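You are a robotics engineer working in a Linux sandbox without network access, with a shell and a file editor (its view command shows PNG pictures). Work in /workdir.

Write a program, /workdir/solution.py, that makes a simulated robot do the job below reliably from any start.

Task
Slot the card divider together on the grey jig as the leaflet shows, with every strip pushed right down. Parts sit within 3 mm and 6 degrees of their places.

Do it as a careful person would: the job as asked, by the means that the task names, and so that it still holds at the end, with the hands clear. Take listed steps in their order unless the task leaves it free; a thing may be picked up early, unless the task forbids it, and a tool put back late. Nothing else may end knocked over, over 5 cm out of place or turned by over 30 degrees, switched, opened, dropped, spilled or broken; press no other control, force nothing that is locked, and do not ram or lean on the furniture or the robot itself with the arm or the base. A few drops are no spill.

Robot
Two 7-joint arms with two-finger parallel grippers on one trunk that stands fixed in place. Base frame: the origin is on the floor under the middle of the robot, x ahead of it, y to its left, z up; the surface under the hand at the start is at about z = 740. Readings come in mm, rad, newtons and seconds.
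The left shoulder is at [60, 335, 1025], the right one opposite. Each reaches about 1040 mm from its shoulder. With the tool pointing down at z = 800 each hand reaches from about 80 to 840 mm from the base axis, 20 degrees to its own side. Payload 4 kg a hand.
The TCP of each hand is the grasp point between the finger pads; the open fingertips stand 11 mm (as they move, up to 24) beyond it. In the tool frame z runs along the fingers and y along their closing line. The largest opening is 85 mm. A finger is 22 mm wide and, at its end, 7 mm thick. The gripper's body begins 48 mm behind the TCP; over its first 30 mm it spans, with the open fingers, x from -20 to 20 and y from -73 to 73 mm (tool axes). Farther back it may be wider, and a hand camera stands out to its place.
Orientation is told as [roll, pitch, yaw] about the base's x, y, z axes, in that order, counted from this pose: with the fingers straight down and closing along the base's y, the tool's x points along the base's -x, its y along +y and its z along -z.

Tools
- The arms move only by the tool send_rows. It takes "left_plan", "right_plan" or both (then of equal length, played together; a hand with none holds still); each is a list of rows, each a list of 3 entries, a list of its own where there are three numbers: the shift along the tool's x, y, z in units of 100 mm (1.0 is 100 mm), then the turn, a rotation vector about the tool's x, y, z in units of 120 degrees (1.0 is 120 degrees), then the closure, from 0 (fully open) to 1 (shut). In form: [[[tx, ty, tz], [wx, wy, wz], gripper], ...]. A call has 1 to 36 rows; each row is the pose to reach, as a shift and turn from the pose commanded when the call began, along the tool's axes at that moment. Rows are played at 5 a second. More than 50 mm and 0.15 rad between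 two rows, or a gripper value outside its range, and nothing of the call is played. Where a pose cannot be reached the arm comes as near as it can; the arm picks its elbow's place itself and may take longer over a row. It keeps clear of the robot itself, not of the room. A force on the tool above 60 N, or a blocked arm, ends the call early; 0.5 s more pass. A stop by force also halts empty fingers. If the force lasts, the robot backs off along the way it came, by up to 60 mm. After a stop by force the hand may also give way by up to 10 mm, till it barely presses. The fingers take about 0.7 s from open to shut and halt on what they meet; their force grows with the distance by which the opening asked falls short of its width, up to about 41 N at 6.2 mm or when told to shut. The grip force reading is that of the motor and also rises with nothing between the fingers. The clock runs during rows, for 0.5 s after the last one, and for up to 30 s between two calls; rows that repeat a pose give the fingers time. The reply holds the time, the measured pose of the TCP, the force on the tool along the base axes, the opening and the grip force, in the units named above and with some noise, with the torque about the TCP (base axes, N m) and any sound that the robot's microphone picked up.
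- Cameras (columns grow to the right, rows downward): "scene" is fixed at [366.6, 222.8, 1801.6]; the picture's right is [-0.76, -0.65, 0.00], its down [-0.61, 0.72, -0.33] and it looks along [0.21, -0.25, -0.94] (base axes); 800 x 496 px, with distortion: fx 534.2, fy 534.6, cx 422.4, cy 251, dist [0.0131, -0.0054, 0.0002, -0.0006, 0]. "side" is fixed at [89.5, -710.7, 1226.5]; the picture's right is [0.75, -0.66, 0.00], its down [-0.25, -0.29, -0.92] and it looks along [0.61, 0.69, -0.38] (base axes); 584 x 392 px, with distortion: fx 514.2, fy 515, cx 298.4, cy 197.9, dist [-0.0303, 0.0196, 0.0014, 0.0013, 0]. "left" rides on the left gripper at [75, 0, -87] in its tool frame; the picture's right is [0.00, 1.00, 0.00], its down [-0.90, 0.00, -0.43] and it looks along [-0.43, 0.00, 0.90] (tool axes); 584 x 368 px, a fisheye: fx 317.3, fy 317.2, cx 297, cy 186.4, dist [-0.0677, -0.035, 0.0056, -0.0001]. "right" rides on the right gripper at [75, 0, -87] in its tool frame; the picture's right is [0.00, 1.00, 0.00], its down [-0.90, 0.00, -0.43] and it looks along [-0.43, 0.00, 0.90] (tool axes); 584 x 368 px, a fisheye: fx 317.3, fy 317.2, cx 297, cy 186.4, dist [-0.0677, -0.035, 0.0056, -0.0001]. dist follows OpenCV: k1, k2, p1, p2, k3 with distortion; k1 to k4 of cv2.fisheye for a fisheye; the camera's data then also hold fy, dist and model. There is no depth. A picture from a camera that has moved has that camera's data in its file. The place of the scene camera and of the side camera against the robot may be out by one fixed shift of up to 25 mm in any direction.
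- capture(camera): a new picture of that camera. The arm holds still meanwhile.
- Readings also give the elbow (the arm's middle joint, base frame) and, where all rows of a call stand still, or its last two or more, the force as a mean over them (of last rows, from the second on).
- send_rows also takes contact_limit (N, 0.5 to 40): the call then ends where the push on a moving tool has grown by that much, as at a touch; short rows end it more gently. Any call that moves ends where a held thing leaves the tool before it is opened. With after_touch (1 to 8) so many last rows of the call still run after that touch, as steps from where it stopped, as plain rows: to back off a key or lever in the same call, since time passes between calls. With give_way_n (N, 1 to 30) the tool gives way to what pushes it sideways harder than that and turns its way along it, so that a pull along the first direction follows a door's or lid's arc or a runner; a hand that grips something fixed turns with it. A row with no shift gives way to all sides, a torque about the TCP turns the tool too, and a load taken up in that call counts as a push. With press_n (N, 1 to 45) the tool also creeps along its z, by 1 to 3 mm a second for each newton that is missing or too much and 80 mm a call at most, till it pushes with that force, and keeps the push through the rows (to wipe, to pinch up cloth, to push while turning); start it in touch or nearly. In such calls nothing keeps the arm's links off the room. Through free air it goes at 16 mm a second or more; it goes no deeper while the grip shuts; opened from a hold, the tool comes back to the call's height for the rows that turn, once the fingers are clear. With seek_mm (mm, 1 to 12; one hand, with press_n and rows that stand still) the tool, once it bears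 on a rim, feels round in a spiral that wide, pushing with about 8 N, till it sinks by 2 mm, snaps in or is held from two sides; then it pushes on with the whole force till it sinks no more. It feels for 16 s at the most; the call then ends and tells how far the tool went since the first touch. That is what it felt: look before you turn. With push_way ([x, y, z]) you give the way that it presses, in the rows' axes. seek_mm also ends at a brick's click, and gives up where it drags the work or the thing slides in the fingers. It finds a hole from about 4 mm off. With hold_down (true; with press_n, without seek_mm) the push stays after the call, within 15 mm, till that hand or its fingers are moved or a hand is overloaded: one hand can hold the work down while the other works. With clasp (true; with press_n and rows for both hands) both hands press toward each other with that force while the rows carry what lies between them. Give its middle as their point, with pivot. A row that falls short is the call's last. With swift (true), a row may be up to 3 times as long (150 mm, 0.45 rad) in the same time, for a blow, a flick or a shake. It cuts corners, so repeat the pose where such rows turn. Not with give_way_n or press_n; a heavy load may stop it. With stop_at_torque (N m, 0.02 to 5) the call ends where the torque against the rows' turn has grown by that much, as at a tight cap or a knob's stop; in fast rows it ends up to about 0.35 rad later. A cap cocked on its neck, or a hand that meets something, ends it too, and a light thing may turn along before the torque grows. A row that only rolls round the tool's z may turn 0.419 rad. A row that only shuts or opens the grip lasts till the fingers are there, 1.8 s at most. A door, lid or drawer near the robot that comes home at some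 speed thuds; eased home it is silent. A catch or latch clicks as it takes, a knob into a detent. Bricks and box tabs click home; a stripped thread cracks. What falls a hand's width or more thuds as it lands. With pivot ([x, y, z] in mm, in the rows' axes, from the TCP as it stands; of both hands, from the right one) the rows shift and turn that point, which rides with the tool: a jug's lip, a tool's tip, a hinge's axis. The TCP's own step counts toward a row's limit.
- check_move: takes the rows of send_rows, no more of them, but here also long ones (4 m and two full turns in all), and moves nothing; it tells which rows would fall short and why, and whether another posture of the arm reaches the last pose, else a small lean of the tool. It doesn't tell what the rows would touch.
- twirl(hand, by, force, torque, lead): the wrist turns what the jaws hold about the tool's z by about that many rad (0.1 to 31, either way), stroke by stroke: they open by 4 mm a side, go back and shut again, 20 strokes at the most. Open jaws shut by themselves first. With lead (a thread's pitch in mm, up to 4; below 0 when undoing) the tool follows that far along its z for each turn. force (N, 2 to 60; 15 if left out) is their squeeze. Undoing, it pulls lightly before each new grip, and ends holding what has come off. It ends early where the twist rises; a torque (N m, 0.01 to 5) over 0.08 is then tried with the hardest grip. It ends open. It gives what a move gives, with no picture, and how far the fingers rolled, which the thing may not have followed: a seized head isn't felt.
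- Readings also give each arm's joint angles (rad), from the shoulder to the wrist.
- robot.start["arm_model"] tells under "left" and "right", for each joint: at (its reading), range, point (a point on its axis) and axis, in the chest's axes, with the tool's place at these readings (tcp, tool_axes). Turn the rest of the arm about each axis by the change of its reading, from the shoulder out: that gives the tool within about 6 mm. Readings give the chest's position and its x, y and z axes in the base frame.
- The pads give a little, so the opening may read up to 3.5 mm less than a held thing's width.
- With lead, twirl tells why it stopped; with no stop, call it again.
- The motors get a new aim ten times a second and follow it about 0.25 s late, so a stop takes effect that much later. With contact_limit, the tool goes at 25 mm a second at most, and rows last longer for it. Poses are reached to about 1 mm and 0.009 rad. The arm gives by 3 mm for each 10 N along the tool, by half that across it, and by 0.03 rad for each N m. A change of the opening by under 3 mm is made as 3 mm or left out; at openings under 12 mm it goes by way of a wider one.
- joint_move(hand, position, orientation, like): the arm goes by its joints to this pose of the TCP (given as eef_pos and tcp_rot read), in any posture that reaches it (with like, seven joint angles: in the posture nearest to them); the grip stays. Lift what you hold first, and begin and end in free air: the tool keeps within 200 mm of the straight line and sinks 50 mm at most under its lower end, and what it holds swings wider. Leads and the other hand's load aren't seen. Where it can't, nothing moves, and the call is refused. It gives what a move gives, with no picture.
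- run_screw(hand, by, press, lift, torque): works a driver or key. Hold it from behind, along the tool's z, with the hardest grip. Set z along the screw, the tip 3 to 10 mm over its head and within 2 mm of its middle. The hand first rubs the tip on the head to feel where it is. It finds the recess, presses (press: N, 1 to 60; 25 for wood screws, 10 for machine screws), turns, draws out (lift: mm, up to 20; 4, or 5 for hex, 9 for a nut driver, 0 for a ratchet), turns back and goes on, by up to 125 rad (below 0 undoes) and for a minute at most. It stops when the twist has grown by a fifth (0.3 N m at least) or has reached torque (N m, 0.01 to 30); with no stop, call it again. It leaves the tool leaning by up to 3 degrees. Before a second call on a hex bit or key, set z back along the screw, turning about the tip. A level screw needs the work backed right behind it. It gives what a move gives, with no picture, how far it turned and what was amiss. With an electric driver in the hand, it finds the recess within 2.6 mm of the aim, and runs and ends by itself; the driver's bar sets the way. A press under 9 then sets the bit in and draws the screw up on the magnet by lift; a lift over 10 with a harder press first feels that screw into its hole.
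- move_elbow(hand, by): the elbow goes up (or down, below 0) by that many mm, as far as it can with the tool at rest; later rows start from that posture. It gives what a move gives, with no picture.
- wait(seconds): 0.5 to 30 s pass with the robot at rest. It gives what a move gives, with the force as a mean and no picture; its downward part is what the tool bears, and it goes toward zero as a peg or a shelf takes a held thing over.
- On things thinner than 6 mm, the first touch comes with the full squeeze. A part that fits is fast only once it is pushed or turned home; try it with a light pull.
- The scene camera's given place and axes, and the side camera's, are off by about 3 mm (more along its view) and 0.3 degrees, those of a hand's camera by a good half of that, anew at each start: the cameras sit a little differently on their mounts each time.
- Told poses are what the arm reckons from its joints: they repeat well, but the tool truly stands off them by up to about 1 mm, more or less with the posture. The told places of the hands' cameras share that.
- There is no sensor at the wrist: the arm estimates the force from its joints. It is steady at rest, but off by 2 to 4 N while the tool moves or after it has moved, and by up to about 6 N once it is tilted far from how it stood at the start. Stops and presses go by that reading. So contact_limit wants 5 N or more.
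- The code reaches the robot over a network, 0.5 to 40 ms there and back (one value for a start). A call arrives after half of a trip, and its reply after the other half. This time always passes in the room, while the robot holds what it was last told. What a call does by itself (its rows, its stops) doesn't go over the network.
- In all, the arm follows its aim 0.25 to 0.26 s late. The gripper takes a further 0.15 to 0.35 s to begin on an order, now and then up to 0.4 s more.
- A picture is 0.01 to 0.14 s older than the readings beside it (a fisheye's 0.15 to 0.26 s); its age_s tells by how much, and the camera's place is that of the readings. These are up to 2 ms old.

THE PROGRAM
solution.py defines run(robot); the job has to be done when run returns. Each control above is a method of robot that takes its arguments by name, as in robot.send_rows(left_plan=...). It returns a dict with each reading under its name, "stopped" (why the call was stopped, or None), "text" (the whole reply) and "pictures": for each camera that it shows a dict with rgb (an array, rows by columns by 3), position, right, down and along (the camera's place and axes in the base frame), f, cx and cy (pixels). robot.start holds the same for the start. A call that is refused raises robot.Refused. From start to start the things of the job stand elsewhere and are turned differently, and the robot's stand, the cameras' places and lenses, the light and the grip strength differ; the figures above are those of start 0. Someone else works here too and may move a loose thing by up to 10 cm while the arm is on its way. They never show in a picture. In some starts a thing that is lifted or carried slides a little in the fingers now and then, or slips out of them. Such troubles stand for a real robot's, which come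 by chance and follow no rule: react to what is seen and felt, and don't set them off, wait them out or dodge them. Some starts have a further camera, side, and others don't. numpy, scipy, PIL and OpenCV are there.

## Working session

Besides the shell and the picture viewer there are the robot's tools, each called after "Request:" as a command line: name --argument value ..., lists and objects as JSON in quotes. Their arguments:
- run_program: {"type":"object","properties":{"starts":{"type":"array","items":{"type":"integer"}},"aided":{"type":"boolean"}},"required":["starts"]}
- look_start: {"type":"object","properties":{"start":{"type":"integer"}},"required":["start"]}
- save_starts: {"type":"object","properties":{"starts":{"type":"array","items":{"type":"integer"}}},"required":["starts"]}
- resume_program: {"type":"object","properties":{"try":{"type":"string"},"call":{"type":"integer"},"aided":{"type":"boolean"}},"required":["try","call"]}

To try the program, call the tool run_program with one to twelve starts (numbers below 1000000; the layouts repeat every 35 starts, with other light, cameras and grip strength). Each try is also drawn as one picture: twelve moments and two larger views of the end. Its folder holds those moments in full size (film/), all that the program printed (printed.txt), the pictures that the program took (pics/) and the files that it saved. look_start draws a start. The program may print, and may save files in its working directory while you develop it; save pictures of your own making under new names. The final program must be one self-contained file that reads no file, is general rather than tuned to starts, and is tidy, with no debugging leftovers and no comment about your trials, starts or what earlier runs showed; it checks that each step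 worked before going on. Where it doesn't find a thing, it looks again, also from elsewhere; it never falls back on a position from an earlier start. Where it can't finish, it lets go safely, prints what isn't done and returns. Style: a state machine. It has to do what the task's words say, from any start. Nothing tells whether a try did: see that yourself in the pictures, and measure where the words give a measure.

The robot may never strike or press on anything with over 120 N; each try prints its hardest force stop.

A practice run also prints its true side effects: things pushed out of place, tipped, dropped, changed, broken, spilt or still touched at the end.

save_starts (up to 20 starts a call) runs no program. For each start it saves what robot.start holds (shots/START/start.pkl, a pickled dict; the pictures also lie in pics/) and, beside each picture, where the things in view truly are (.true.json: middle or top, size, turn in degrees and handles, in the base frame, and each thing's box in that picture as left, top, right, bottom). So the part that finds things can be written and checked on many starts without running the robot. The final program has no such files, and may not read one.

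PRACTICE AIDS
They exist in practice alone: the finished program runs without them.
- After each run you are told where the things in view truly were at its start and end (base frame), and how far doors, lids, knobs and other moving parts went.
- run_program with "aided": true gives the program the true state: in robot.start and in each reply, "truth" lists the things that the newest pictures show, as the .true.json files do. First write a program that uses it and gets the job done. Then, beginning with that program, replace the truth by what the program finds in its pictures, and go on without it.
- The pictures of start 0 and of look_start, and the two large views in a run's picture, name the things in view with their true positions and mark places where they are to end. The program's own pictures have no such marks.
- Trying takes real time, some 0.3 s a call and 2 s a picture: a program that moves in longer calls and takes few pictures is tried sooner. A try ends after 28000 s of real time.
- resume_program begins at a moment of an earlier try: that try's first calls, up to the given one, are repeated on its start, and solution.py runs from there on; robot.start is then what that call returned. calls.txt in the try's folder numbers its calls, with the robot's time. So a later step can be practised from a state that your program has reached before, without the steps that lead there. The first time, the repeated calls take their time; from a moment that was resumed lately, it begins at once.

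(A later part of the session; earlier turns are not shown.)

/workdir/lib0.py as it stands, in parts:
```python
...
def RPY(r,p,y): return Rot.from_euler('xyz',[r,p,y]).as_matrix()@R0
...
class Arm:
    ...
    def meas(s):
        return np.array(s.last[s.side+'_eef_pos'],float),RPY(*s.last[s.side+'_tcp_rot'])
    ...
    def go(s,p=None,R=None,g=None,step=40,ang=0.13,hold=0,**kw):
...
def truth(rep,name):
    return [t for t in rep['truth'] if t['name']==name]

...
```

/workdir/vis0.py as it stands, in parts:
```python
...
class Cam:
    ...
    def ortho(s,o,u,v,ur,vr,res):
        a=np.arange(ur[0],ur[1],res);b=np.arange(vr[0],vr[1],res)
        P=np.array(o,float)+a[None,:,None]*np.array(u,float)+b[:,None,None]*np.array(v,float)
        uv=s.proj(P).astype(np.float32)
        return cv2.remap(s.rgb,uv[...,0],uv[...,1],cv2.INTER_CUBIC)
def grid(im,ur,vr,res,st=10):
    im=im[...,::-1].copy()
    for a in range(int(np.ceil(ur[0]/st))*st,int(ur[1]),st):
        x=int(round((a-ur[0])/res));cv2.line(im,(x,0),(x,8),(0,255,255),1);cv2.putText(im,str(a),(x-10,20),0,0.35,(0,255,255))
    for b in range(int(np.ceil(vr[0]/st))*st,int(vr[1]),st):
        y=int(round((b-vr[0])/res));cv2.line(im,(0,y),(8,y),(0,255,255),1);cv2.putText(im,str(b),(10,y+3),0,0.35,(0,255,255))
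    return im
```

```bash
cd /workdir
cat > ex6.py <<'E'
def run(robot):
    import builtins
    global print
    log=open('log.txt','w')
    print=lambda *a:builtins.print(*a,file=log,flush=True)
    L=Arm(robot,'left');Rr=Arm(robot,'right');A=L;name='long divider strip'
    st={}
    def rel(tag):
        r=A.last;p,R=A.meas();t=min(truth(r,name),key=lambda t:np.linalg.norm(np.array(t['centre'])-p+[0,0,35]))
        v=R.T@(np.array(t['centre'])-p);h=t['foot_top_z'][1]-t['foot_top_z'][0];w=A.last['left_grip_width']
        if tag=='grip': st.update(v=v,h=h,t=r['time_s'],w=w)
        if np.linalg.norm(v-st['v'])>1.8 or abs(h-st['h'])>1.5 or A.last['stopped'] or abs(w-st['w'])>0.25:
            print('CHG',st['n'],tag,'t%.1f'%(r['time_s']-st['t']),np.round(v).astype(int),'tilt',t['tilt'],'foot',t['foot_top_z'][0],'w',w,A.last['left_gripper_force'])
            st.update(v=v,h=h,w=w)
        return w>1
    Rr.go([400,-450,1000]);L.go([450,350,1000],RPY(0,0,1.57),0.76)
    robot.capture(camera='scene')
    for i in range(14):
        st['n']=i
        ts=[t for t in truth(A.last,name) if t['tilt']<5 and 810<t['foot_top_z'][1]<818]
        if not ts: break
        t=min(ts,key=lambda t:t['centre'][0]);c=np.array(t['centre']);a=np.radians(t['yaw']+90)
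        R=RPY(0,0,a+np.pi/2);p=c+[0,0,34]
        A.go(p+[0,0,95],R,0.76);A.go(p,step=20)
        A.go(g=1,hold=3);ok=rel('grip')
        for z in ((10,20,35,60,100) if i%2 else (100,)):
            if ok: A.go(p+[0,0,z],step=20);ok=rel(f'lift{z}')
        for d in ((-100,0),(-100,-150),(-100,-300),(-100,0),(0,0)):
            if ok: A.go(p+[d[0],d[1],100]);ok=rel(f'carry{d}')
        if ok: A.go(p,step=10,contact_limit=10)
        A.go(g=0.76,hold=3);A.go([A.p[0],A.p[1],915],step=20)
    print('done',i)
E
cat lib0.py ex6.py > solution.py
```

```text
(no output)
```

Request:
run_program --starts '[17,68,103,138]' --aided true

```text
start 17: the program ran to its end; ended at 310 s after 190 calls; force stops 0; side effects: none; picture: runs/008_start17/film.png
truly, at the start (base frame, mm): divider jig middle [628.0, 16.0, 763.0], turned -90.0 degrees; long divider strip middle [548.0, 364.0, 781.0], turned -96.0 degrees; long divider strip middle [585.0, 360.0, 781.0], turned -96.0 degrees; long divider strip middle [623.0, 357.0, 781.0], turned -96.0 degrees; long divider strip middle [661.0, 353.0, 781.0], turned -96.0 degrees; long divider strip middle [699.0, 349.0, 781.0], turned -96.0 degrees; short divider strip middle [533.0, -275.0, 781.0], turned -90.0 degrees; short divider strip middle [571.0, -275.0, 781.0], turned -90.0 degrees; short divider strip middle [609.0, -275.0, 781.0], turned -90.0 degrees; short divider strip middle [647.0, -275.0, 781.0], turned -90.0 degrees; short divider strip middle [685.0, -275.0, 781.0], turned -90.0 degrees; short divider strip middle [723.0, -275.0, 781.0], turned -90.0 degrees; short strip stand middle [628.0, -275.0, 755.0], turned -90.0 degrees; long strip stand middle [623.0, 357.0, 755.0], turned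 -96.0 degrees; divider leaflet middle [862.0, 76.0, 873.0], turned -89.0 degrees
truly, at the end (base frame, mm): divider jig middle [628.0, 16.0, 763.0], turned -90.0 degrees; long divider strip middle [447.0, 184.0, 775.0], turned -96.0 degrees; long divider strip middle [579.0, 362.0, 781.0], turned -96.0 degrees; long divider strip middle [617.0, 358.0, 781.0], turned -96.0 degrees; long divider strip middle [654.0, 354.0, 781.0], turned -96.0 degrees; long divider strip middle [692.0, 350.0, 781.0], turned -96.0 degrees; short divider strip middle [533.0, -275.0, 781.0], turned -90.0 degrees; short divider strip middle [571.0, -275.0, 781.0], turned -90.0 degrees; short divider strip middle [609.0, -275.0, 781.0], turned -90.0 degrees; short divider strip middle [647.0, -275.0, 781.0], turned -90.0 degrees; short divider strip middle [685.0, -275.0, 781.0], turned -90.0 degrees; short divider strip middle [723.0, -275.0, 781.0], turned -90.0 degrees; long strip stand middle [617.0, 358.0, 755.0], turned -96.0 degrees; short strip stand middle [628.0, -275.0, 755.0], turned -90.0 degrees; divider leaflet middle [862.0, 76.0, 873.0], turned -89.0 degrees

start 68: the program ran to its end; ended at 300 s after 188 calls; force stops 0; side effects: none; picture: runs/008_start68/film.png
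truly, at the start (base frame, mm): divider jig middle [628.0, 16.0, 763.0], turned -90.0 degrees; long divider strip middle [557.0, 360.0, 781.0], turned -96.0 degrees; long divider strip middle [595.0, 356.0, 781.0], turned -96.0 degrees; long divider strip middle [633.0, 352.0, 781.0], turned -96.0 degrees; long divider strip middle [671.0, 348.0, 781.0], turned -96.0 degrees; long divider strip middle [708.0, 344.0, 781.0], turned -96.0 degrees; short divider strip middle [533.0, -275.0, 781.0], turned -90.0 degrees; short divider strip middle [571.0, -275.0, 781.0], turned -90.0 degrees; short divider strip middle [609.0, -275.0, 781.0], turned -90.0 degrees; short divider strip middle [647.0, -275.0, 781.0], turned -90.0 degrees; short divider strip middle [685.0, -275.0, 781.0], turned -90.0 degrees; short divider strip middle [723.0, -275.0, 781.0], turned -90.0 degrees; short strip stand middle [628.0, -275.0, 755.0], turned -90.0 degrees; long strip stand middle [633.0, 352.0, 755.0], turned -96.0 degrees
truly, at the end (base frame, mm): divider jig middle [628.0, 16.0, 763.0], turned -90.0 degrees; long divider strip middle [484.0, 180.0, 745.0], turned -94.0 degrees; long divider strip middle [585.0, 358.0, 781.0], turned -96.0 degrees; long divider strip middle [622.0, 353.0, 781.0], turned -96.0 degrees; long divider strip middle [660.0, 349.0, 781.0], turned -96.0 degrees; long divider strip middle [698.0, 345.0, 781.0], turned -96.0 degrees; short divider strip middle [533.0, -275.0, 781.0], turned -90.0 degrees; short divider strip middle [571.0, -275.0, 781.0], turned -90.0 degrees; short divider strip middle [609.0, -275.0, 781.0], turned -90.0 degrees; short divider strip middle [647.0, -275.0, 781.0], turned -90.0 degrees; short divider strip middle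 [685.0, -275.0, 781.0], turned -90.0 degrees; short divider strip middle [723.0, -275.0, 781.0], turned -90.0 degrees; long strip stand middle [622.0, 353.0, 755.0], turned -96.0 degrees; short strip stand middle [628.0, -275.0, 755.0], turned -90.0 degrees

start 103: the program ran to its end; ended at 328 s after 199 calls; force stops 0; side effects: none; picture: runs/008_start103/film.png
truly, at the start (base frame, mm): divider jig middle [628.0, 16.0, 763.0], turned -90.0 degrees; long divider strip middle [557.0, 360.0, 781.0], turned -96.0 degrees; long divider strip middle [595.0, 356.0, 781.0], turned -96.0 degrees; long divider strip middle [633.0, 352.0, 781.0], turned -96.0 degrees; long divider strip middle [671.0, 348.0, 781.0], turned -96.0 degrees; long divider strip middle [708.0, 344.0, 781.0], turned -96.0 degrees; short divider strip middle [533.0, -275.0, 781.0], turned -90.0 degrees; short divider strip middle [571.0, -275.0, 781.0], turned -90.0 degrees; short divider strip middle [609.0, -275.0, 781.0], turned -90.0 degrees; short divider strip middle [647.0, -275.0, 781.0], turned -90.0 degrees; short divider strip middle [685.0, -275.0, 781.0], turned -90.0 degrees; short divider strip middle [723.0, -275.0, 781.0], turned -90.0 degrees; short strip stand middle [628.0, -275.0, 755.0], turned -90.0 degrees; long strip stand middle [633.0, 352.0, 755.0], turned -96.0 degrees
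truly, at the end (base frame, mm): divider jig middle [628.0, 16.0, 763.0], turned -90.0 degrees; long divider strip middle [557.0, 360.0, 781.0], turned -96.0 degrees; long divider strip middle [595.0, 356.0, 781.0], turned -96.0 degrees; long divider strip middle [633.0, 352.0, 781.0], turned -96.0 degrees; long divider strip middle [671.0, 348.0, 781.0], turned -96.0 degrees; long divider strip middle [708.0, 344.0, 781.0], turned -96.0 degrees; short divider strip middle [533.0, -275.0, 781.0], turned -90.0 degrees; short divider strip middle [571.0, -275.0, 781.0], turned -90.0 degrees; short divider strip middle [609.0, -275.0, 781.0], turned -90.0 degrees; short divider strip middle [647.0, -275.0, 781.0], turned -90.0 degrees; short divider strip middle [685.0, -275.0, 781.0], turned -90.0 degrees; short divider strip middle [723.0, -275.0, 781.0], turned -90.0 degrees; long strip stand middle [633.0, 352.0, 755.0], turned -96.0 degrees; short strip stand middle [628.0, -275.0, 755.0], turned -90.0 degrees

start 138: the program ran to its end; ended at 342 s after 197 calls; force stops 0; side effects: none; picture: runs/008_start138/film.png
truly, at the start (base frame, mm): divider jig middle [628.0, 16.0, 763.0], turned -90.0 degrees; long divider strip middle [557.0, 360.0, 781.0], turned -96.0 degrees; long divider strip middle [595.0, 356.0, 781.0], turned -96.0 degrees; long divider strip middle [633.0, 352.0, 781.0], turned -96.0 degrees; long divider strip middle [671.0, 348.0, 781.0], turned -96.0 degrees; long divider strip middle [708.0, 344.0, 781.0], turned -96.0 degrees; short divider strip middle [533.0, -275.0, 781.0], turned -90.0 degrees; short divider strip middle [571.0, -275.0, 781.0], turned -90.0 degrees; short divider strip middle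 [609.0, -275.0, 781.0], turned -90.0 degrees; short divider strip middle [647.0, -275.0, 781.0], turned -90.0 degrees; short divider strip middle [685.0, -275.0, 781.0], turned -90.0 degrees; short divider strip middle [723.0, -275.0, 781.0], turned -90.0 degrees; long strip stand middle [633.0, 352.0, 755.0], turned -96.0 degrees; short strip stand middle [628.0, -275.0, 755.0], turned -90.0 degrees
truly, at the end (base frame, mm): divider jig middle [628.0, 16.0, 763.0], turned -90.0 degrees; long divider strip middle [420.0, 155.0, 741.0], turned -96.0 degrees; long divider strip middle [587.0, 358.0, 781.0], turned -96.0 degrees; long divider strip middle [625.0, 353.0, 781.0], turned -96.0 degrees; long divider strip middle [663.0, 349.0, 781.0], turned -96.0 degrees; long divider strip middle [700.0, 345.0, 781.0], turned -96.0 degrees; short divider strip middle [533.0, -275.0, 781.0], turned -90.0 degrees; short divider strip middle [571.0, -275.0, 781.0], turned -90.0 degrees; short divider strip middle [609.0, -275.0, 781.0], turned -90.0 degrees; short divider strip middle [647.0, -275.0, 781.0], turned -90.0 degrees; short divider strip middle [685.0, -275.0, 781.0], turned -90.0 degrees; short divider strip middle [723.0, -275.0, 781.0], turned -90.0 degrees; long strip stand middle [625.0, 353.0, 755.0], turned -96.0 degrees; short strip stand middle [628.0, -275.0, 755.0], turned -90.0 degrees
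```

```bash
cd /workdir; for d in $(ls -dt runs/* | head -4); do echo == $d; grep -E "CHG|done|heard" $d/log.txt | cut -c1-100 | head -24; done
```

```text
== runs/008_start138
NOTE heard: thud | stopped in row 5 (left hand): the held thing left the tool; the commanded pose is
CHG 0 carry(-100, 0) t6.9 [ 87  29 171] tilt 87 foot 740.0 w 0.0 29.0
CHG 2 carry(-100, 0) t2.8 [ 0  1 37] tilt 0 foot 842.0 w 2.9 31.1
CHG 5 carry(-100, 0) t12.3 [-1  0 37] tilt 0 foot 843.0 w 2.9 32.3
CHG 10 carry(-100, -300) t7.1 [ 1  0 39] tilt 0 foot 840.0 w 2.9 31.7
CHG 11 carry(-100, -300) t9.8 [ 0  0 33] tilt 0 foot 845.0 w 2.9 31.6
CHG 13 carry(-100, -150) t8.1 [ 0  1 33] tilt 0 foot 845.0 w 2.9 31.7
CHG 13 carry(-100, 0) t11.7 [-1  0 33] tilt 0 foot 846.0 w 2.9 31.4
done 13
== runs/008_start103
CHG 0 carry(0, 0) t8.9 [-1 -1 34] tilt 0 foot 845.0 w 2.8 35.7
CHG 3 carry(-100, 0) t10.0 [ 0  0 34] tilt 0 foot 845.0 w 2.8 35.1
CHG 3 carry(0, 0) t11.2 [ 0  0 34] tilt 0 foot 846.0 w 2.8 35.7
CHG 9 lift100 t4.1 [-1  0 33] tilt 0 foot 846.0 w 2.8 35.8
done 13
== runs/008_start17
CHG 0 carry(-100, 0) t7.5 [-1  0 34] tilt 0 foot 846.0 w 2.8 30.0
NOTE heard: thud | stopped in row 4 (left hand): the held thing left the tool; the commanded pose is
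CHG 6 carry(-100, -300) t5.9 [-80   8 140] tilt 0 foot 740.0 w 0.0 28.9
CHG 9 carry(-100, -300) t7.6 [-1  0 39] tilt 0 foot 839.0 w 2.8 30.6
CHG 10 lift100 t1.1 [  0   1 116] tilt 0 foot 746.0 w 0.0 29.3
done 13
== runs/008_start68
CHG 1 lift35 t2.2 [ 0  0 69] tilt 1 foot 746.0 w 0.0 5.3
CHG 2 lift100 t1.5 [ 0  0 42] tilt 0 foot 839.0 w 3.0 16.2
CHG 3 lift20 t1.4 [-1  1 33] tilt 0 foot 767.0 w 3.0 16.0
CHG 3 carry(-100, 0) t9.9 [ 0  0 34] tilt 0 foot 845.0 w 3.0 16.4
CHG 4 carry(-100, -300) t5.3 [ 0  0 36] tilt 0 foot 843.0 w 3.0 15.8
CHG 5 lift10 t0.7 [ 0  0 34] tilt 0 foot 756.0 w 3.0 16.2
NOTE heard: thud | stopped in row 4 (left hand): the held thing left the tool; the commanded pose is
CHG 7 carry(-100, -300) t8.5 [-84 -26 170] tilt 84 foot 740.0 w 0.0 16.8
done 13
```

```bash
cd /workdir
cat > m2.py <<'E'
from vis0 import *
ims=[]
for s,j in ((3,(728,66)),(17,(628,16)),(13,(728,-134))):
    d=pickle.load(open(f'shots/{s}/start.pkl','rb'));c=Cam(d['pictures']['scene'])
    ur=(-800,800);vr=(-600,450);res=3
    im=c.ortho([j[0],j[1],740],(0,1,0),(1,0,0),ur,vr,res);ims.append(grid(im,ur,vr,res,200))
cv2.imwrite('v/a.png',np.hstack(ims))
E
python3 m2.py
```

```text
(no output)
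```

View /workdir/v/a.png

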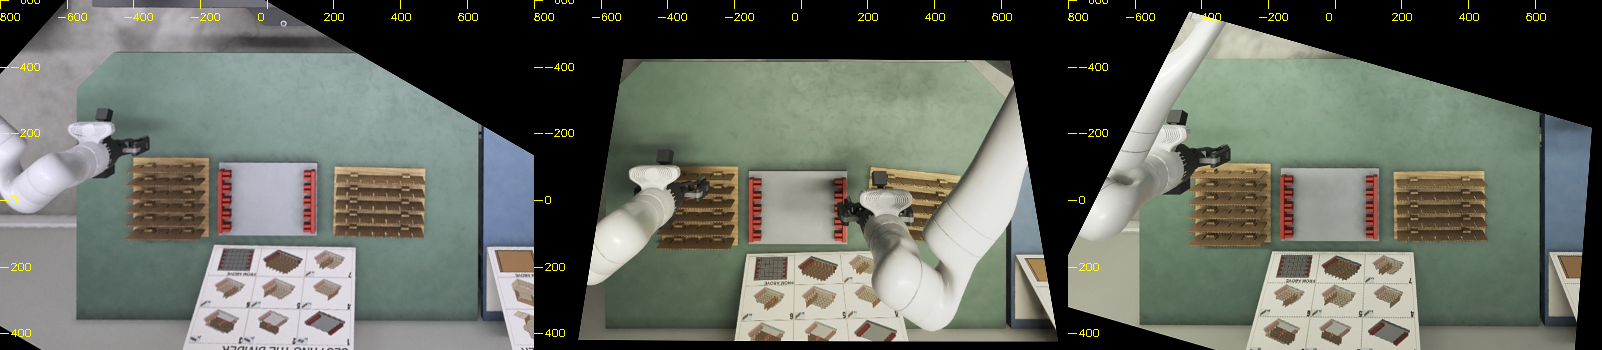

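```bash
cd /workdir
mkdir -p src; cat > src/a_base.py <<'E'
"""Slots the card divider together on its jig, in the order that the leaflet shows.

Lengths are in mm and angles in rad. The jig and the stands have their own frames:
y along the long strips, x across them and away from the robot, z up from the table.
"""
from dataclasses import dataclass

import cv2
import numpy as np
from scipy import ndimage, optimize
from scipy.spatial.transform import Rotation

# ---------------------------------------------------------------- the parts

TABLE_Z = 740.0
PITCH = 38.0
STRIP_HEIGHT = 70.0
STRIP_THICKNESS = 3.0
JIG_HALF = (107.5, 145.0)
JIG_FLOOR = 20.0
FORK_TOP, WALL_TOP = 43.0, 46.0
FORK_END, WALL_IN, WALL_OUT, WALL_HALF = 107.0, 128.5, 138.5, 91.0
STAND_FLOOR, HOLDER_TOP = 6.0, 30.0


@dataclass(frozen=True)
class Kind:
    """A kind of strip, with its stand and the way in which it is handled."""
    name: str
    length: float
    slots: tuple
    slots_up: bool
    places: tuple
    stand_half: tuple
    holder_y: float
    hand: str
    pick_yaw: float
    place_yaw: float
    grip_offset: float
    hover: float

    @property
    def rows(self):
        return PITCH * (np.arange(len(self.places)) - (len(self.places) - 1) / 2)


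# `places` lists the offsets on the jig in the leaflet's order. `grip_offset` is how far from the
# strip's middle it is held, toward the hand's camera. `hover` is the height that it has to clear.
LONG = Kind("long", 254.0, (-95, -57, -19, 19, 57, 95), True, (76, 38, 0, -38, -76),
            (100.0, 135.0), 75.0, "left", np.pi / 2, np.pi / 2, 0.0, WALL_TOP)
SHORT = Kind("short", 208.0, (-76, -38, 0, 38, 76), False, (95, -95, 57, 19, -19, -57),
             (117.5, 112.5), 58.0, "right", -np.pi / 2, np.pi, 19.0, JIG_FLOOR + STRIP_HEIGHT)

# ---------------------------------------------------------------- the robot

SHOULDER = {"left": np.array([60.0, 335.0, 1025.0]), "right": np.array([60.0, -335.0, 1025.0])}
WRIST_BACK = 309.0
EASY_REACH = 720.0
FULL_OPENING = 85.0
TIP_SHUT, TIP_OPEN = 24.0, 11.0
CAMERA_IN_TOOL = np.array([75.0, 0.0, -87.0])
CAMERA_LEAN = 0.445
GRIP_DEPTH = 1.0
UP = np.array([0.0, 0.0, 1.0])
DOWNWARD = np.diag([-1.0, 1.0, -1.0])


class Trouble(Exception):
    """A step cannot be completed."""


# ---------------------------------------------------------------- geometry

def turn(axis, angle):
    return Rotation.from_rotvec(np.asarray(axis, float) * angle).as_matrix()


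def unit(vector):
    return vector / np.linalg.norm(vector)


def wrap(angle, period=2 * np.pi):
    return (angle + period / 2) % period - period / 2


def tool_axes(yaw, lean=0.0):
    """Fingers down and turned by yaw, then leaning toward the camera's side by lean."""
    return turn(UP, yaw) @ DOWNWARD @ turn((0, 1, 0), lean)


def wrist_distance(side, position, axes):
    return np.linalg.norm(position - WRIST_BACK * axes[:, 2] - SHOULDER[side], axis=-1)


@dataclass
class Frame:
    """Where a thing stands on the table."""
    x: float
    y: float
    yaw: float
    z: float = TABLE_Z

    @property
    def axes(self):
        c, s = np.cos(self.yaw), np.sin(self.yaw)
        return np.array([[c, -s, 0.0], [s, c, 0.0], [0.0, 0.0, 1.0]])

    @property
    def origin(self):
        return np.array([self.x, self.y, self.z])

    def to_base(self, points):
        return np.asarray(points, float) @ self.axes.T + self.origin

    def to_local(self, points):
        return (np.asarray(points, float) - self.origin) @ self.axes

    def shifted(self, shift):
        return Frame(self.x + shift[0], self.y + shift[1], self.yaw, self.z)


E
cat > src/d_motion.py <<'E'
# ---------------------------------------------------------------- moving

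class Hand:
    """One arm, moved by absolute poses; it keeps track of the pose that was last commanded."""

    def __init__(self, robot, side):
        self.robot, self.side = robot, side
        self.take(robot.start)
        self.position, self.axes = self.at, self.at_axes
        self.opening = FULL_OPENING

    def take(self, reply):
        self.reply = reply
        self.at = np.array(reply[self.side + "_eef_pos"], float)
        self.at_axes = Rotation.from_euler("xyz", reply[self.side + "_tcp_rot"]).as_matrix() @ DOWNWARD
        self.force = np.array(reply[self.side + "_contact_force"], float)
        self.width = reply[self.side + "_grip_width"]

    @property
    def holding(self):
        return self.opening == 0 and 1.5 < self.width < 6.0

    def rows(self, poses, step, turn_step=0.13):
        """Rows that lead from the commanded pose through the given ones."""
        rows, position, axes = [], self.position, self.axes
        for goal, goal_axes in poses:
            twist = Rotation.from_matrix(goal_axes @ axes.T).as_rotvec()
            count = int(np.ceil(max(np.linalg.norm(goal - position) / step, np.linalg.norm(twist) / turn_step, 1)))
            for share in np.arange(1, count + 1) / count:
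                shift = self.axes.T @ (position + share * (goal - position) - self.position)
                spin = Rotation.from_matrix(self.axes.T @ turn(twist, share) @ axes).as_rotvec()
                rows.append([(shift / 100).tolist(), (spin / np.radians(120)).tolist(),
                             1 - self.opening / FULL_OPENING])
            position, axes = goal, goal_axes
        return rows

    def arrive(self, reply, position, axes):
        """Books the end of a call; tells whether it ran to its last row."""
        self.take(reply)
        whole = not reply["stopped"] and f"{self.side} hand out of reach" not in reply["text"]
        self.position, self.axes = (position, axes) if whole else (self.at, self.at_axes)
        return whole

    def follow(self, poses, opening=None, step=45.0, hold=0, **options):
        if opening is not None:
            self.opening = opening
        poses = [(np.asarray(position, float), axes) for position, axes in poses]
        rows = self.rows(poses, step)
        rows += [rows[-1]] * hold
        if len(rows) > 36:
            if len(poses) == 1:
                half = Rotation.from_matrix(poses[0][1] @ self.axes.T).as_rotvec()
                poses.insert(0, ((self.position + poses[0][0]) / 2, turn(half, 0.5) @ self.axes))
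            middle = len(poses) // 2
            return (self.follow(poses[:middle], step=step, **options)
                    and self.follow(poses[middle:], step=step, hold=hold, **options))
        return self.arrive(self.robot.send_rows(**{self.side + "_plan": rows}, **options), *poses[-1])

    def move(self, position=None, axes=None, **options):
        return self.follow([(self.position if position is None else position,
                             self.axes if axes is None else axes)], **options)

    def grip(self, opening):
        self.move(opening=opening, hold=4)

    def rise_to(self, z, **options):
        return self.move(np.array([*self.position[:2], max(z, self.position[2])]), **options)

    def settle(self, position, axes, tolerance=0.4):
        """In free air: steps on till the measured pose is the wanted one."""
        for _ in range(3):
            error = Rotation.from_matrix(axes @ self.at_axes.T).magnitude()
            if np.linalg.norm(position - self.at) < tolerance and error < tolerance / 140:
                break
            self.position, self.axes = self.at, self.at_axes
            self.move(position, axes, hold=1)

    def look(self):
        return View(self.robot.capture(camera=self.side)["pictures"][self.side])


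def move_together(hands, poses, step=45.0, **options):
    """Moves both hands in step, each straight to its pose."""
    count = max(len(hand.rows([pose], step)) for hand, pose in zip(hands, poses))
    plans = {}
    for hand, pose in zip(hands, poses):
        shift, spin, closure = hand.rows([pose], step)[-1]
        plans[hand.side + "_plan"] = [[[v * k / count for v in shift], [v * k / count for v in spin], closure]
                                      for k in range(1, count + 1)]
    reply = hands[0].robot.send_rows(**plans, **options)
    return all([hand.arrive(reply, *pose) for hand, pose in zip(hands, poses)])


E
cat > collect.py <<'E'
import pickle
def run(robot):
    log=open('log.txt','w');shots=[]
    def P(*a): print(*a,file=log,flush=True)
    H={s:Hand(robot,s) for s in('left','right')};L,R=H['left'],H['right']
    def cap(h,tag,**kw):
        r=robot.capture(camera=h.side);shots.append(dict(tag=tag,pic=r['pictures'][h.side],truth=r['truth'],at=h.at,axes=h.at_axes,side=h.side,**kw));return r
    def T(name,r=None):
        r=r or robot.capture(camera='scene');return [t for t in r['truth'] if t['name']==name]
    def F(t): return Frame(t['centre'][0],t['centre'][1],np.radians(t['yaw']+90))
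    def chk(h,ok,tag):
        if not ok: P('FAIL',tag,h.side,h.reply['stopped'],[l for l in h.reply['text'].split('\n') if 'reach' in l])
        return ok
    for h,sg,like in((L,1,[0.1,0.5,-0.4,1.4,0.2,1.3,-0.5]),(R,-1,[0.1,0.5,-0.4,1.4,0.2,1.3,0.5])):
        P(h.side,h.reply[h.side+'_joint angles'])
        ax=tool_axes(np.pi,CAMERA_LEAN);p=np.array([600,sg*260,1020.])
        r=robot.joint_move(hand=h.side,position=p.tolist(),orientation=Rotation.from_matrix(ax@DOWNWARD).as_euler('xyz').tolist(),like=like)
        h.arrive(r,p,ax);h.move(hold=1);P(h.side,h.reply[h.side+'_joint angles'],h.at,r['time_s'])
    rl=cap(L,'survey');rr=cap(R,'survey')
    jig=F((T('divider jig',rl) or T('divider jig',rr))[0]);home=jig
    stands={LONG:F(T('long strip stand',rl)[0]),SHORT:F(T('short strip stand',rr)[0])};homes=dict(stands)
    def far(j): return max(wrist_distance('left',j.to_base([76,0,140]),DOWNWARD),wrist_distance('right',j.to_base([19,95,180]),DOWNWARD))
    pull=next(d for d in range(0,300,2) if far(jig.shifted([-d,0]))<EASY_REACH);P('pull',pull)
    if pull:
        ax=tool_axes(np.pi);g=[jig.to_base([-76,s*122.7,54]) for s in(1,-1)]
        L.opening=R.opening=46
        chk(L,move_together([L,R],[(p+60*UP,ax) for p in g]),'over');chk(L,move_together([L,R],[(p,ax) for p in g],step=15),'down')
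        L.grip(0);R.grip(0);P('w',L.width,R.width,L.force,R.force)
        chk(L,move_together([L,R],[(p-[pull+4,0,0],ax) for p in g],step=10),'drag');P('F',L.force,R.force,L.at-L.position,R.at-R.position)
        move_together([L,R],[(p-[pull,0,0],ax) for p in g],step=10)
        L.grip(46);R.grip(46);move_together([L,R],[(h.position+130*UP,ax) for h in(L,R)])
    R.move([420,-470,1000],tool_axes(-np.pi/2));P('jig',T('divider jig')[0]['centre'],T('divider jig',R.reply)[0]['yaw'])
    def overhead(h,point,yaw,height):
        ax=tool_axes(yaw,CAMERA_LEAN);p=point+height*UP-ax@CAMERA_IN_TOOL
        while wrist_distance(h.side,p,ax)>EASY_REACH: p=p+5*unit((SHOULDER[h.side]-p+WRIST_BACK*ax[:,2])*[1,1,0])
        chk(h,h.move(p,ax,opening=85,hold=2),'overhead')
    for kind in(LONG,SHORT):
        h=H[kind.hand];name=kind.name+' divider strip';i=0;att=0
        overhead(h,F(T('divider jig',h.reply)[0]).to_base([0,0,90]),np.pi,215);cap(h,'jig',kind=kind.name,n=0)
        while i<len(kind.places) and att<9:
            att+=1;st=stands[kind]
            overhead(h,st.to_base([kind.rows[i],0,76]),kind.pick_yaw,230);r=cap(h,'stand',kind=kind.name,n=i)
            ts=[t for t in T(name,r) if t['tilt']<4 and 812<t['foot_top_z'][1]<819 and abs(st.to_local(t['centre'])[0]-kind.rows[i])<10]
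            if not ts: P('lost');break
            f=F(ts[0]);ax=tool_axes(f.yaw+kind.pick_yaw);p=f.to_base([0,0,76-GRIP_DEPTH])+kind.grip_offset*ax[:,0]
            chk(h,h.follow([(p+45*UP,ax)],opening=22) and h.move(p,step=15),'descend');h.grip(0)
            cap(h,'grip',kind=kind.name,n=i)
            need=next(d for d in range(0,200,2) if wrist_distance(h.side,st.shifted([-d,0]).to_base([kind.rows[-1],0,175])+kind.grip_offset*ax[:,0],DOWNWARD)<EASY_REACH)
            if need>4:
                p=p-[need,0,0];h.move(p,step=10);stands[kind]=st.shifted([-need,0]);P('stand drag',need,T(kind.name+' strip stand',h.reply)[:1])
            jig=F(T('divider jig',h.reply)[0]) if T('divider jig',h.reply) else F(T('divider jig')[0]);off=kind.places[i]
            ax2=tool_axes(jig.yaw+kind.place_yaw);q=jig.to_base([off,0,89] if kind is LONG else [0,off,89])+kind.grip_offset*ax2[:,0]
            z=TABLE_Z+89+20+70 if kind is SHORT or (i>0 and False) else TABLE_Z+89+50
            mid=np.array([min(p[0],q[0]),p[1],z]) if q[0]<p[0] else np.array([p[0],q[1],z])
            way=[(np.array([*p[:2],z]),ax)]+([(mid,ax2)] if kind is LONG else [])+[(np.array([*q[:2],z]),ax2)]
            ok=chk(h,h.follow(way,hold=2),'carry')
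            if ok:
                r=cap(h,'hover',kind=kind.name,n=i);t=min(T(name,r),key=lambda t:np.linalg.norm(t['centre']-h.at))
                rel=h.at_axes.T@(t['centre']-h.at)
                if abs(rel[2]-34)>2 or t['tilt']>0: P('slid',rel,t['tilt'])
                q2=q+(kind.hover-JIG_FLOOR+4+max(0,rel[2]-34))*UP;h.move(q2,step=15,hold=1);e0=h.at-q2,Rotation.from_matrix(h.at_axes@ax2.T).as_rotvec();h.settle(q2,ax2)
                e1=h.at-q2,Rotation.from_matrix(h.at_axes@ax2.T).as_rotvec()
                h.move(q-8*UP,step=5,contact_limit=8);P(kind.name,i,np.round(e0[0],1),np.round(e0[1],3),np.round(e1[0],1),np.round(e1[1],3),'end',np.round(h.at-q,1),h.force,h.reply[h.side+'_joint angles'])
                h.grip(14);h.rise_to(TABLE_Z+135,step=20);i+=1
                if i in(1,3,5,6): overhead(h,jig.to_base([0,0,90]),kind.place_yaw,215);cap(h,'jig',kind=kind.name,n=i)
            else: h.rise_to(TABLE_Z+160)
        h.move([420,470 if kind is LONG else -470,1000],tool_axes(np.pi))
    for name,h,hm,half,zt in(('long strip stand',L,homes[LONG],LONG.stand_half[0],2),('short strip stand',R,homes[SHORT],SHORT.stand_half[0],2),('divider jig',L if home.y>0 else R,home,JIG_HALF[0],8)):
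        t=T(name)
        if not t: P('unseen',name);continue
        f=F(t[0]);d=hm.x-f.x
        if d<8: continue
        overhead(h,f.to_base([0,0,76]),np.pi,230);cap(h,'back',kind=name)
        ax=tool_axes(f.yaw+np.pi,0.5);tip=ax@[11,0,TIP_OPEN];p=f.to_base([-half,0,zt+1])-tip
        h.move(p+[-12,0,140],ax,opening=85);h.move(p+[-12,0,0],step=20);P('pre',h.force,h.at)
        chk(h,h.move(p+[d+(7 if zt>4 else 1),0,0],step=10),'push');P('push',h.force,h.at-h.position)
        h.move(h.position+[-25,0,0],step=15);h.move(h.position+[-20,0,160]);P(name,hm,T(name)[:1])
        h.move([420,470 if h is L else -470,1000],tool_axes(np.pi))
    pickle.dump(shots,open('shots.pkl','wb'))
E
cat src/a_base.py src/d_motion.py collect.py > solution.py
```

```text
(no output)
```

Request:
run_program --starts '[13,3]' --aided true

```text
start 13: the program ran to its end; ended at 253 s after 163 calls; force stops 0; side effects: none; picture: runs/009_start13/film.png
truly, at the start (base frame, mm): divider jig middle [728.0, -134.0, 763.0], turned -90.0 degrees; long divider strip middle [657.0, 189.0, 781.0], turned -89.0 degrees; long divider strip middle [695.0, 189.0, 781.0], turned -89.0 degrees; long divider strip middle [733.0, 190.0, 781.0], turned -89.0 degrees; long divider strip middle [771.0, 190.0, 781.0], turned -89.0 degrees; long divider strip middle [809.0, 190.0, 781.0], turned -89.0 degrees; short divider strip middle [633.0, -425.0, 781.0], turned -90.0 degrees; short divider strip middle [671.0, -425.0, 781.0], turned -90.0 degrees; short divider strip middle [709.0, -425.0, 781.0], turned -90.0 degrees; short divider strip middle [747.0, -425.0, 781.0], turned -90.0 degrees; short divider strip middle [785.0, -425.0, 781.0], turned -90.0 degrees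; short divider strip middle [823.0, -425.0, 781.0], turned -90.0 degrees; short strip stand middle [728.0, -425.0, 755.0], turned -90.0 degrees
truly, at the end (base frame, mm): divider jig middle [728.0, -135.0, 763.0], turned -91.0 degrees; long divider strip middle [675.0, -94.0, 777.0], turned -100.0 degrees; long divider strip middle [694.0, 172.0, 781.0], turned -104.0 degrees; long divider strip middle [731.0, 163.0, 781.0], turned -104.0 degrees; long divider strip middle [768.0, 153.0, 781.0], turned -104.0 degrees; long divider strip middle [804.0, 143.0, 781.0], turned -104.0 degrees; short divider strip middle [579.0, 48.0, 745.0], turned -92.0 degrees; short divider strip middle [727.0, -244.0, 791.0], turned 179.0 degrees; short divider strip middle [709.0, -95.0, 780.0], turned -178.0 degrees; short divider strip middle [721.0, -173.0, 770.0], turned -180.0 degrees; short divider strip middle [725.0, -191.0, 770.0], turned -179.0 degrees; short divider strip middle [725.0, -220.0, 790.0], turned -180.0 degrees; short strip stand middle [719.0, -424.0, 755.0], turned -90.0 degrees

start 3: the program ran to its end; ended at 212 s after 143 calls; force stops 0; side effects: none; picture: runs/009_start3/film.png
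truly, at the start (base frame, mm): divider jig middle [728.0, 66.0, 763.0], turned -90.0 degrees; long divider strip middle [661.0, 396.0, 781.0], turned -91.0 degrees; long divider strip middle [699.0, 395.0, 781.0], turned -91.0 degrees; long divider strip middle [737.0, 394.0, 781.0], turned -91.0 degrees; long divider strip middle [775.0, 393.0, 781.0], turned -91.0 degrees; long divider strip middle [813.0, 393.0, 781.0], turned -91.0 degrees; short divider strip middle [633.0, -225.0, 781.0], turned -90.0 degrees; short divider strip middle [671.0, -225.0, 781.0], turned -90.0 degrees; short divider strip middle [709.0, -225.0, 781.0], turned -90.0 degrees; short divider strip middle [747.0, -225.0, 781.0], turned -90.0 degrees; short divider strip middle [785.0, -225.0, 781.0], turned -90.0 degrees; short divider strip middle [823.0, -225.0, 781.0], turned -90.0 degrees; short strip stand middle [728.0, -225.0, 755.0], turned -90.0 degrees
truly, at the end (base frame, mm): divider jig middle [727.0, 62.0, 763.0], turned -91.0 degrees; long divider strip middle [802.0, 60.0, 795.0], turned -91.0 degrees; long divider strip middle [765.0, 61.0, 795.0], turned -91.0 degrees; long divider strip middle [727.0, 62.0, 795.0], turned -91.0 degrees; long divider strip middle [689.0, 64.0, 795.0], turned -91.0 degrees; long divider strip middle [651.0, 64.0, 795.0], turned -91.0 degrees; short divider strip middle [721.0, 32.0, 832.0], turned -161.0 degrees; short divider strip middle [660.0, -223.0, 781.0], turned -90.0 degrees; short divider strip middle [698.0, -223.0, 781.0], turned -90.0 degrees; short divider strip middle [736.0, -223.0, 781.0], turned -90.0 degrees; short divider strip middle [774.0, -223.0, 781.0], turned -90.0 degrees; short divider strip middle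 [812.0, -223.0, 781.0], turned -90.0 degrees; long strip stand middle [725.0, 395.0, 755.0], turned -91.0 degrees
```

```bash
cd /workdir; for d in $(ls -dt runs/* | head -2); do echo == $d; cut -c1-200 $d/log.txt | head -32; done
```

```text
== runs/009_start13
left [0.007, 0.48, 0.833, 1.4, -0.353, 1.414, -2.32]
left [-0.347, 0.389, -0.717, 1.67, 0.532, 0.791, -0.585] [ 600.2  260.  1020.1] 5.7
right [0.693, 0.443, 1.197, 1.395, -0.41, 1.573, -2.674]
right [0.258, 0.3, 0.122, 1.688, 0.042, 0.716, -0.173] [ 600.  -260.3 1020.2] 14.5
pull 224
w 32.8 32.8 [ 1.7 -0.1 -2.1] [-0.1 -1.7 -0.6]
FAIL drag left stopped in row 15 (left hand): the held thing left the tool; the commanded pose is now the measured one []
F [ 0.3 -1.4 -0.1] [-1.7 -2.8  0.5] [0. 0. 0.] [0. 0. 0.]
jig [630.0, -133.0, 763.0] -90.0
stand drag 74 [{'name': 'long strip stand', 'centre': [659.0, 190.0, 755.0], 'size': [270.0, 200.0, 30.0], 'yaw': -89.0, 'tilt': 0, 'foot_top_z': [740.0, 770.0]}]
FAIL carry left None ['left hand out of reach, approached as far as the arm can: row 11 (row 11: joint 4 at its end (1 is at the shoulder); short by 15.0 mm and 0.0 rad)']
lost
stand drag 76 [{'name': 'short strip stand', 'centre': [652.0, -425.0, 755.0], 'size': [225.0, 235.0, 30.0], 'yaw': -90.0, 'tilt': 0, 'foot_top_z': [740.0, 770.0]}]
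short 0 [-0.5  0.9  2.6] [-0.003  0.002  0.002] [-0.1  0.3 -0.8] [-0.002  0.    -0.   ] end [-0.5  0.4 24.9] [-0.6 -1.3 -0.5] [0.435, 1.007, -0.068, 0.845, 0.063, 1.292, -0.489]
short 1 [ 0.3 -0.3  0.2] [0. 0. 0.] [ 0.4 -0.5 -0.7] [0. 0. 0.] end [ 0.5 -0.5  0. ] [-0.6 -1.1  1.3] [-0.073, 0.948, -0.522, 1.189, 0.468, 1.122, -0.468]
short 2 [ 0.6 -0.2 -0.3] [ 0.003  0.002 -0.004] [-0.4 -0.1  0.2] [0.004 0.    0.004] end [ 0.1 -0.1 21.6] [ 0.6 -2.5 -0.3] [0.192, 1.031, -0.569, 0.934, 0.499, 1.29, -0.656]
short 3 [-0.9 -0.2  0. ] [-0.002 -0.002  0.002] [ 0.1 -0.3 -0.1] [0.009 0.003 0.002] end [ 0.9  0.1 21.9] [-1.  -0.9  0.2] [0.063, 1.04, -0.737, 1.005, 0.637, 1.297, -0.689]
slid [-18.14303279  -0.2214249   35.72703923] 1
short 4 [-0.4  0.5  0.5] [-0.007 -0.004 -0.002] [-0.1 -0.5  0.4] [ 0.002 -0.007 -0.002] end [ 0.8 -0.2 18.2] [-0.3 -3.8 -1.9] [-0.038, 1.04, -0.819, 1.086, 0.721, 1.278, -0.703]
short 5 [-0.5  0.1  0.2] [ 0.001 -0.    -0.006] [ 0.  -0.2  0.1] [ 0.002 -0.002 -0.006] end [ 1.   0.3 11.2] [-1.2 -2.1  1.7] [-0.162, 1.094, -0.99, 1.129, 0.873, 1.321, -0.737]
pre [-2.6  1.4 15.2] [532.5 188.4 754.6]
push [-6.4 -1.9 10.4] [-1.19041485 -0.79424573  4.82027274]
long strip stand Frame(x=733.0, y=190.0, yaw=np.float64(0.017453292519943295), z=740.0) [{'name': 'long strip stand', 'centre': [730.0, 162.0, 755.0], 'size': [270.0, 200.0, 30.0], 'yaw': -104.0, 'til
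pre [-1.2 -2.1 12.3] [ 504.2 -423.7  753.8]
push [-3.1 -4.3  8.1] [-0.57291089  0.          4.72027274]
short strip stand Frame(x=728.0, y=-425.0, yaw=np.float64(0.0), z=740.0) [{'name': 'short strip stand', 'centre': [719.0, -424.0, 755.0], 'size': [225.0, 235.0, 30.0], 'yaw': -90.0, 'tilt': 0, 'foot_t
pre [ 1.8 -0.7  1.6] [ 495.4 -133.2  754.4]
push [-13.1  -2.    5.8] [-7.87291089  1.6         0.02027274]
divider jig Frame(x=728.0, y=-134.0, yaw=np.float64(0.0), z=740.0) [{'name': 'divider jig', 'centre': [728.0, -135.0, 763.0], 'size': [290.0, 215.0, 46.0], 'yaw': -91.0, 'tilt': 0, 'foot_top_z': [740.
== runs/009_start3
left [-0.768, 0.093, 0.021, 1.663, -0.002, 1.386, -2.353]
left [-0.358, 0.398, -0.737, 1.662, 0.541, 0.808, -0.592] [ 599.9  260.1 1020.1] 5.8
right [-0.433, 0.576, -1.093, 1.513, 0.517, 1.367, 2.442]
right [0.234, 0.304, 0.089, 1.682, 0.063, 0.721, -0.195] [ 600.5 -259.9 1019.7] 15.0
pull 208
w 32.8 32.8 [1.2 2.5 2.4] [-0.5 -0.7  2.2]
FAIL drag left stopped in row 14 (left hand): the held thing left the tool; the commanded pose is now the measured one []
F [-0.9  0.2  1.3] [-0.1  0.1  1.2] [0. 0. 0.] [0. 0. 0.]
jig [639.0, 65.0, 763.0] -91.0
stand drag 64 [{'name': 'long strip stand', 'centre': [673.0, 394.0, 755.0], 'size': [270.0, 200.0, 30.0], 'yaw': -91.0, 'tilt': 0, 'foot_top_z': [740.0, 770.0]}]
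long 0 [-0.1  0.  -0.3] [-0.002  0.    -0.   ] [-0.1  0.  -0.3] [-0.002  0.    -0.   ] end [-0.2 -0.1  0. ] [0.5 0.2 2. ] [0.232, 1.323, -0.998, 0.438, 0.951, 1.571, 0.991]
long 1 [ 0.6  0.2 -0.2] [ 0.002 -0.003 -0.   ] [-0.2  0.1  0.1] [ 0.002 -0.003 -0.   ] end [ 0.  -0.4  0.9] [-0.2  0.6  2. ] [0.136, 1.246, -1.04, 0.756, 0.965, 1.475, 0.815]
long 2 [-0.1  0.2  0.4] [-0.002 -0.003  0.004] [ 1.1 -0.3  0.3] [-0.002 -0.002  0.004] end [ 0.4 -0.1 -0.1] [ 0.3 -0.3  2.2] [0.077, 1.183, -1.042, 0.979, 0.949, 1.391, 0.693]
long 3 [-0.2 -0.1 -0.2] [-0.002  0.    -0.005] [0.2 0.2 0.1] [ 0.     0.004 -0.003] end [ 0.1 -0.5 -1. ] [-1.   0.4  2.7] [0.023, 1.147, -1.089, 1.166, 0.977, 1.337, 0.572]
long 4 [ 0.5  0.9 -0.2] [0.004 0.002 0.002] [-0.2 -0.   0. ] [-0.003  0.005  0.002] end [ 0.8  3.1 10.7] [-1.  -1.2  1.6] [-0.01, 1.08, -1.098, 1.309, 0.944, 1.299, 0.497]
stand drag 84 [{'name': 'short strip stand', 'centre': [644.0, -225.0, 755.0], 'size': [225.0, 235.0, 30.0], 'yaw': -90.0, 'tilt': 0, 'foot_top_z': [740.0, 770.0]}]
FAIL carry right None ['right hand out of reach, approached as far as the arm can: row 14 (row 14: joint 4 at its end (1 is at the shoulder); short by 23.0 mm and 0.087 rad)']
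lost
pre [-2.2  0.6 17.4] [545.  396.7 754.7]
push [-6.6 -0.5 13.3] [-2.99041485  0.49424573  5.12027274]
long strip stand Frame(x=737.0, y=394.0, yaw=np.float64(-0.017453292519943295), z=740.0) [{'name': 'long strip stand', 'centre': [725.0, 395.0, 755.0], 'size': [270.0, 200.0, 30.0], 'yaw': -91.0, 'til
pre [-6.1 -1.1 17.8] [ 498.3 -225.4  754.4]
push [-10.5   0.5  12.6] [-2.37291089  0.4         4.82027274]
short strip stand Frame(x=728.0, y=-225.0, yaw=np.float64(0.0), z=740.0) [{'name': 'short strip stand', 'centre': [717.0, -223.0, 755.0], 'size': [225.0, 235.0, 30.0], 'yaw': -90.0, 'tilt': 0, 'foot_t
pre [0.6 0.2 4.9] [505.3  66.5 754.6]
push [-12.4   0.    6.9] [-7.59155713 -2.83664732  1.12027274]
divider jig Frame(x=728.0, y=66.0, yaw=np.float64(0.0), z=740.0) [{'name': 'divider jig', 'centre': [727.0, 62.0, 763.0], 'size': [290.0, 215.0, 46.0], 'yaw': -91.0, 'tilt': 0, 'foot_top_z': [740.0, 7
```

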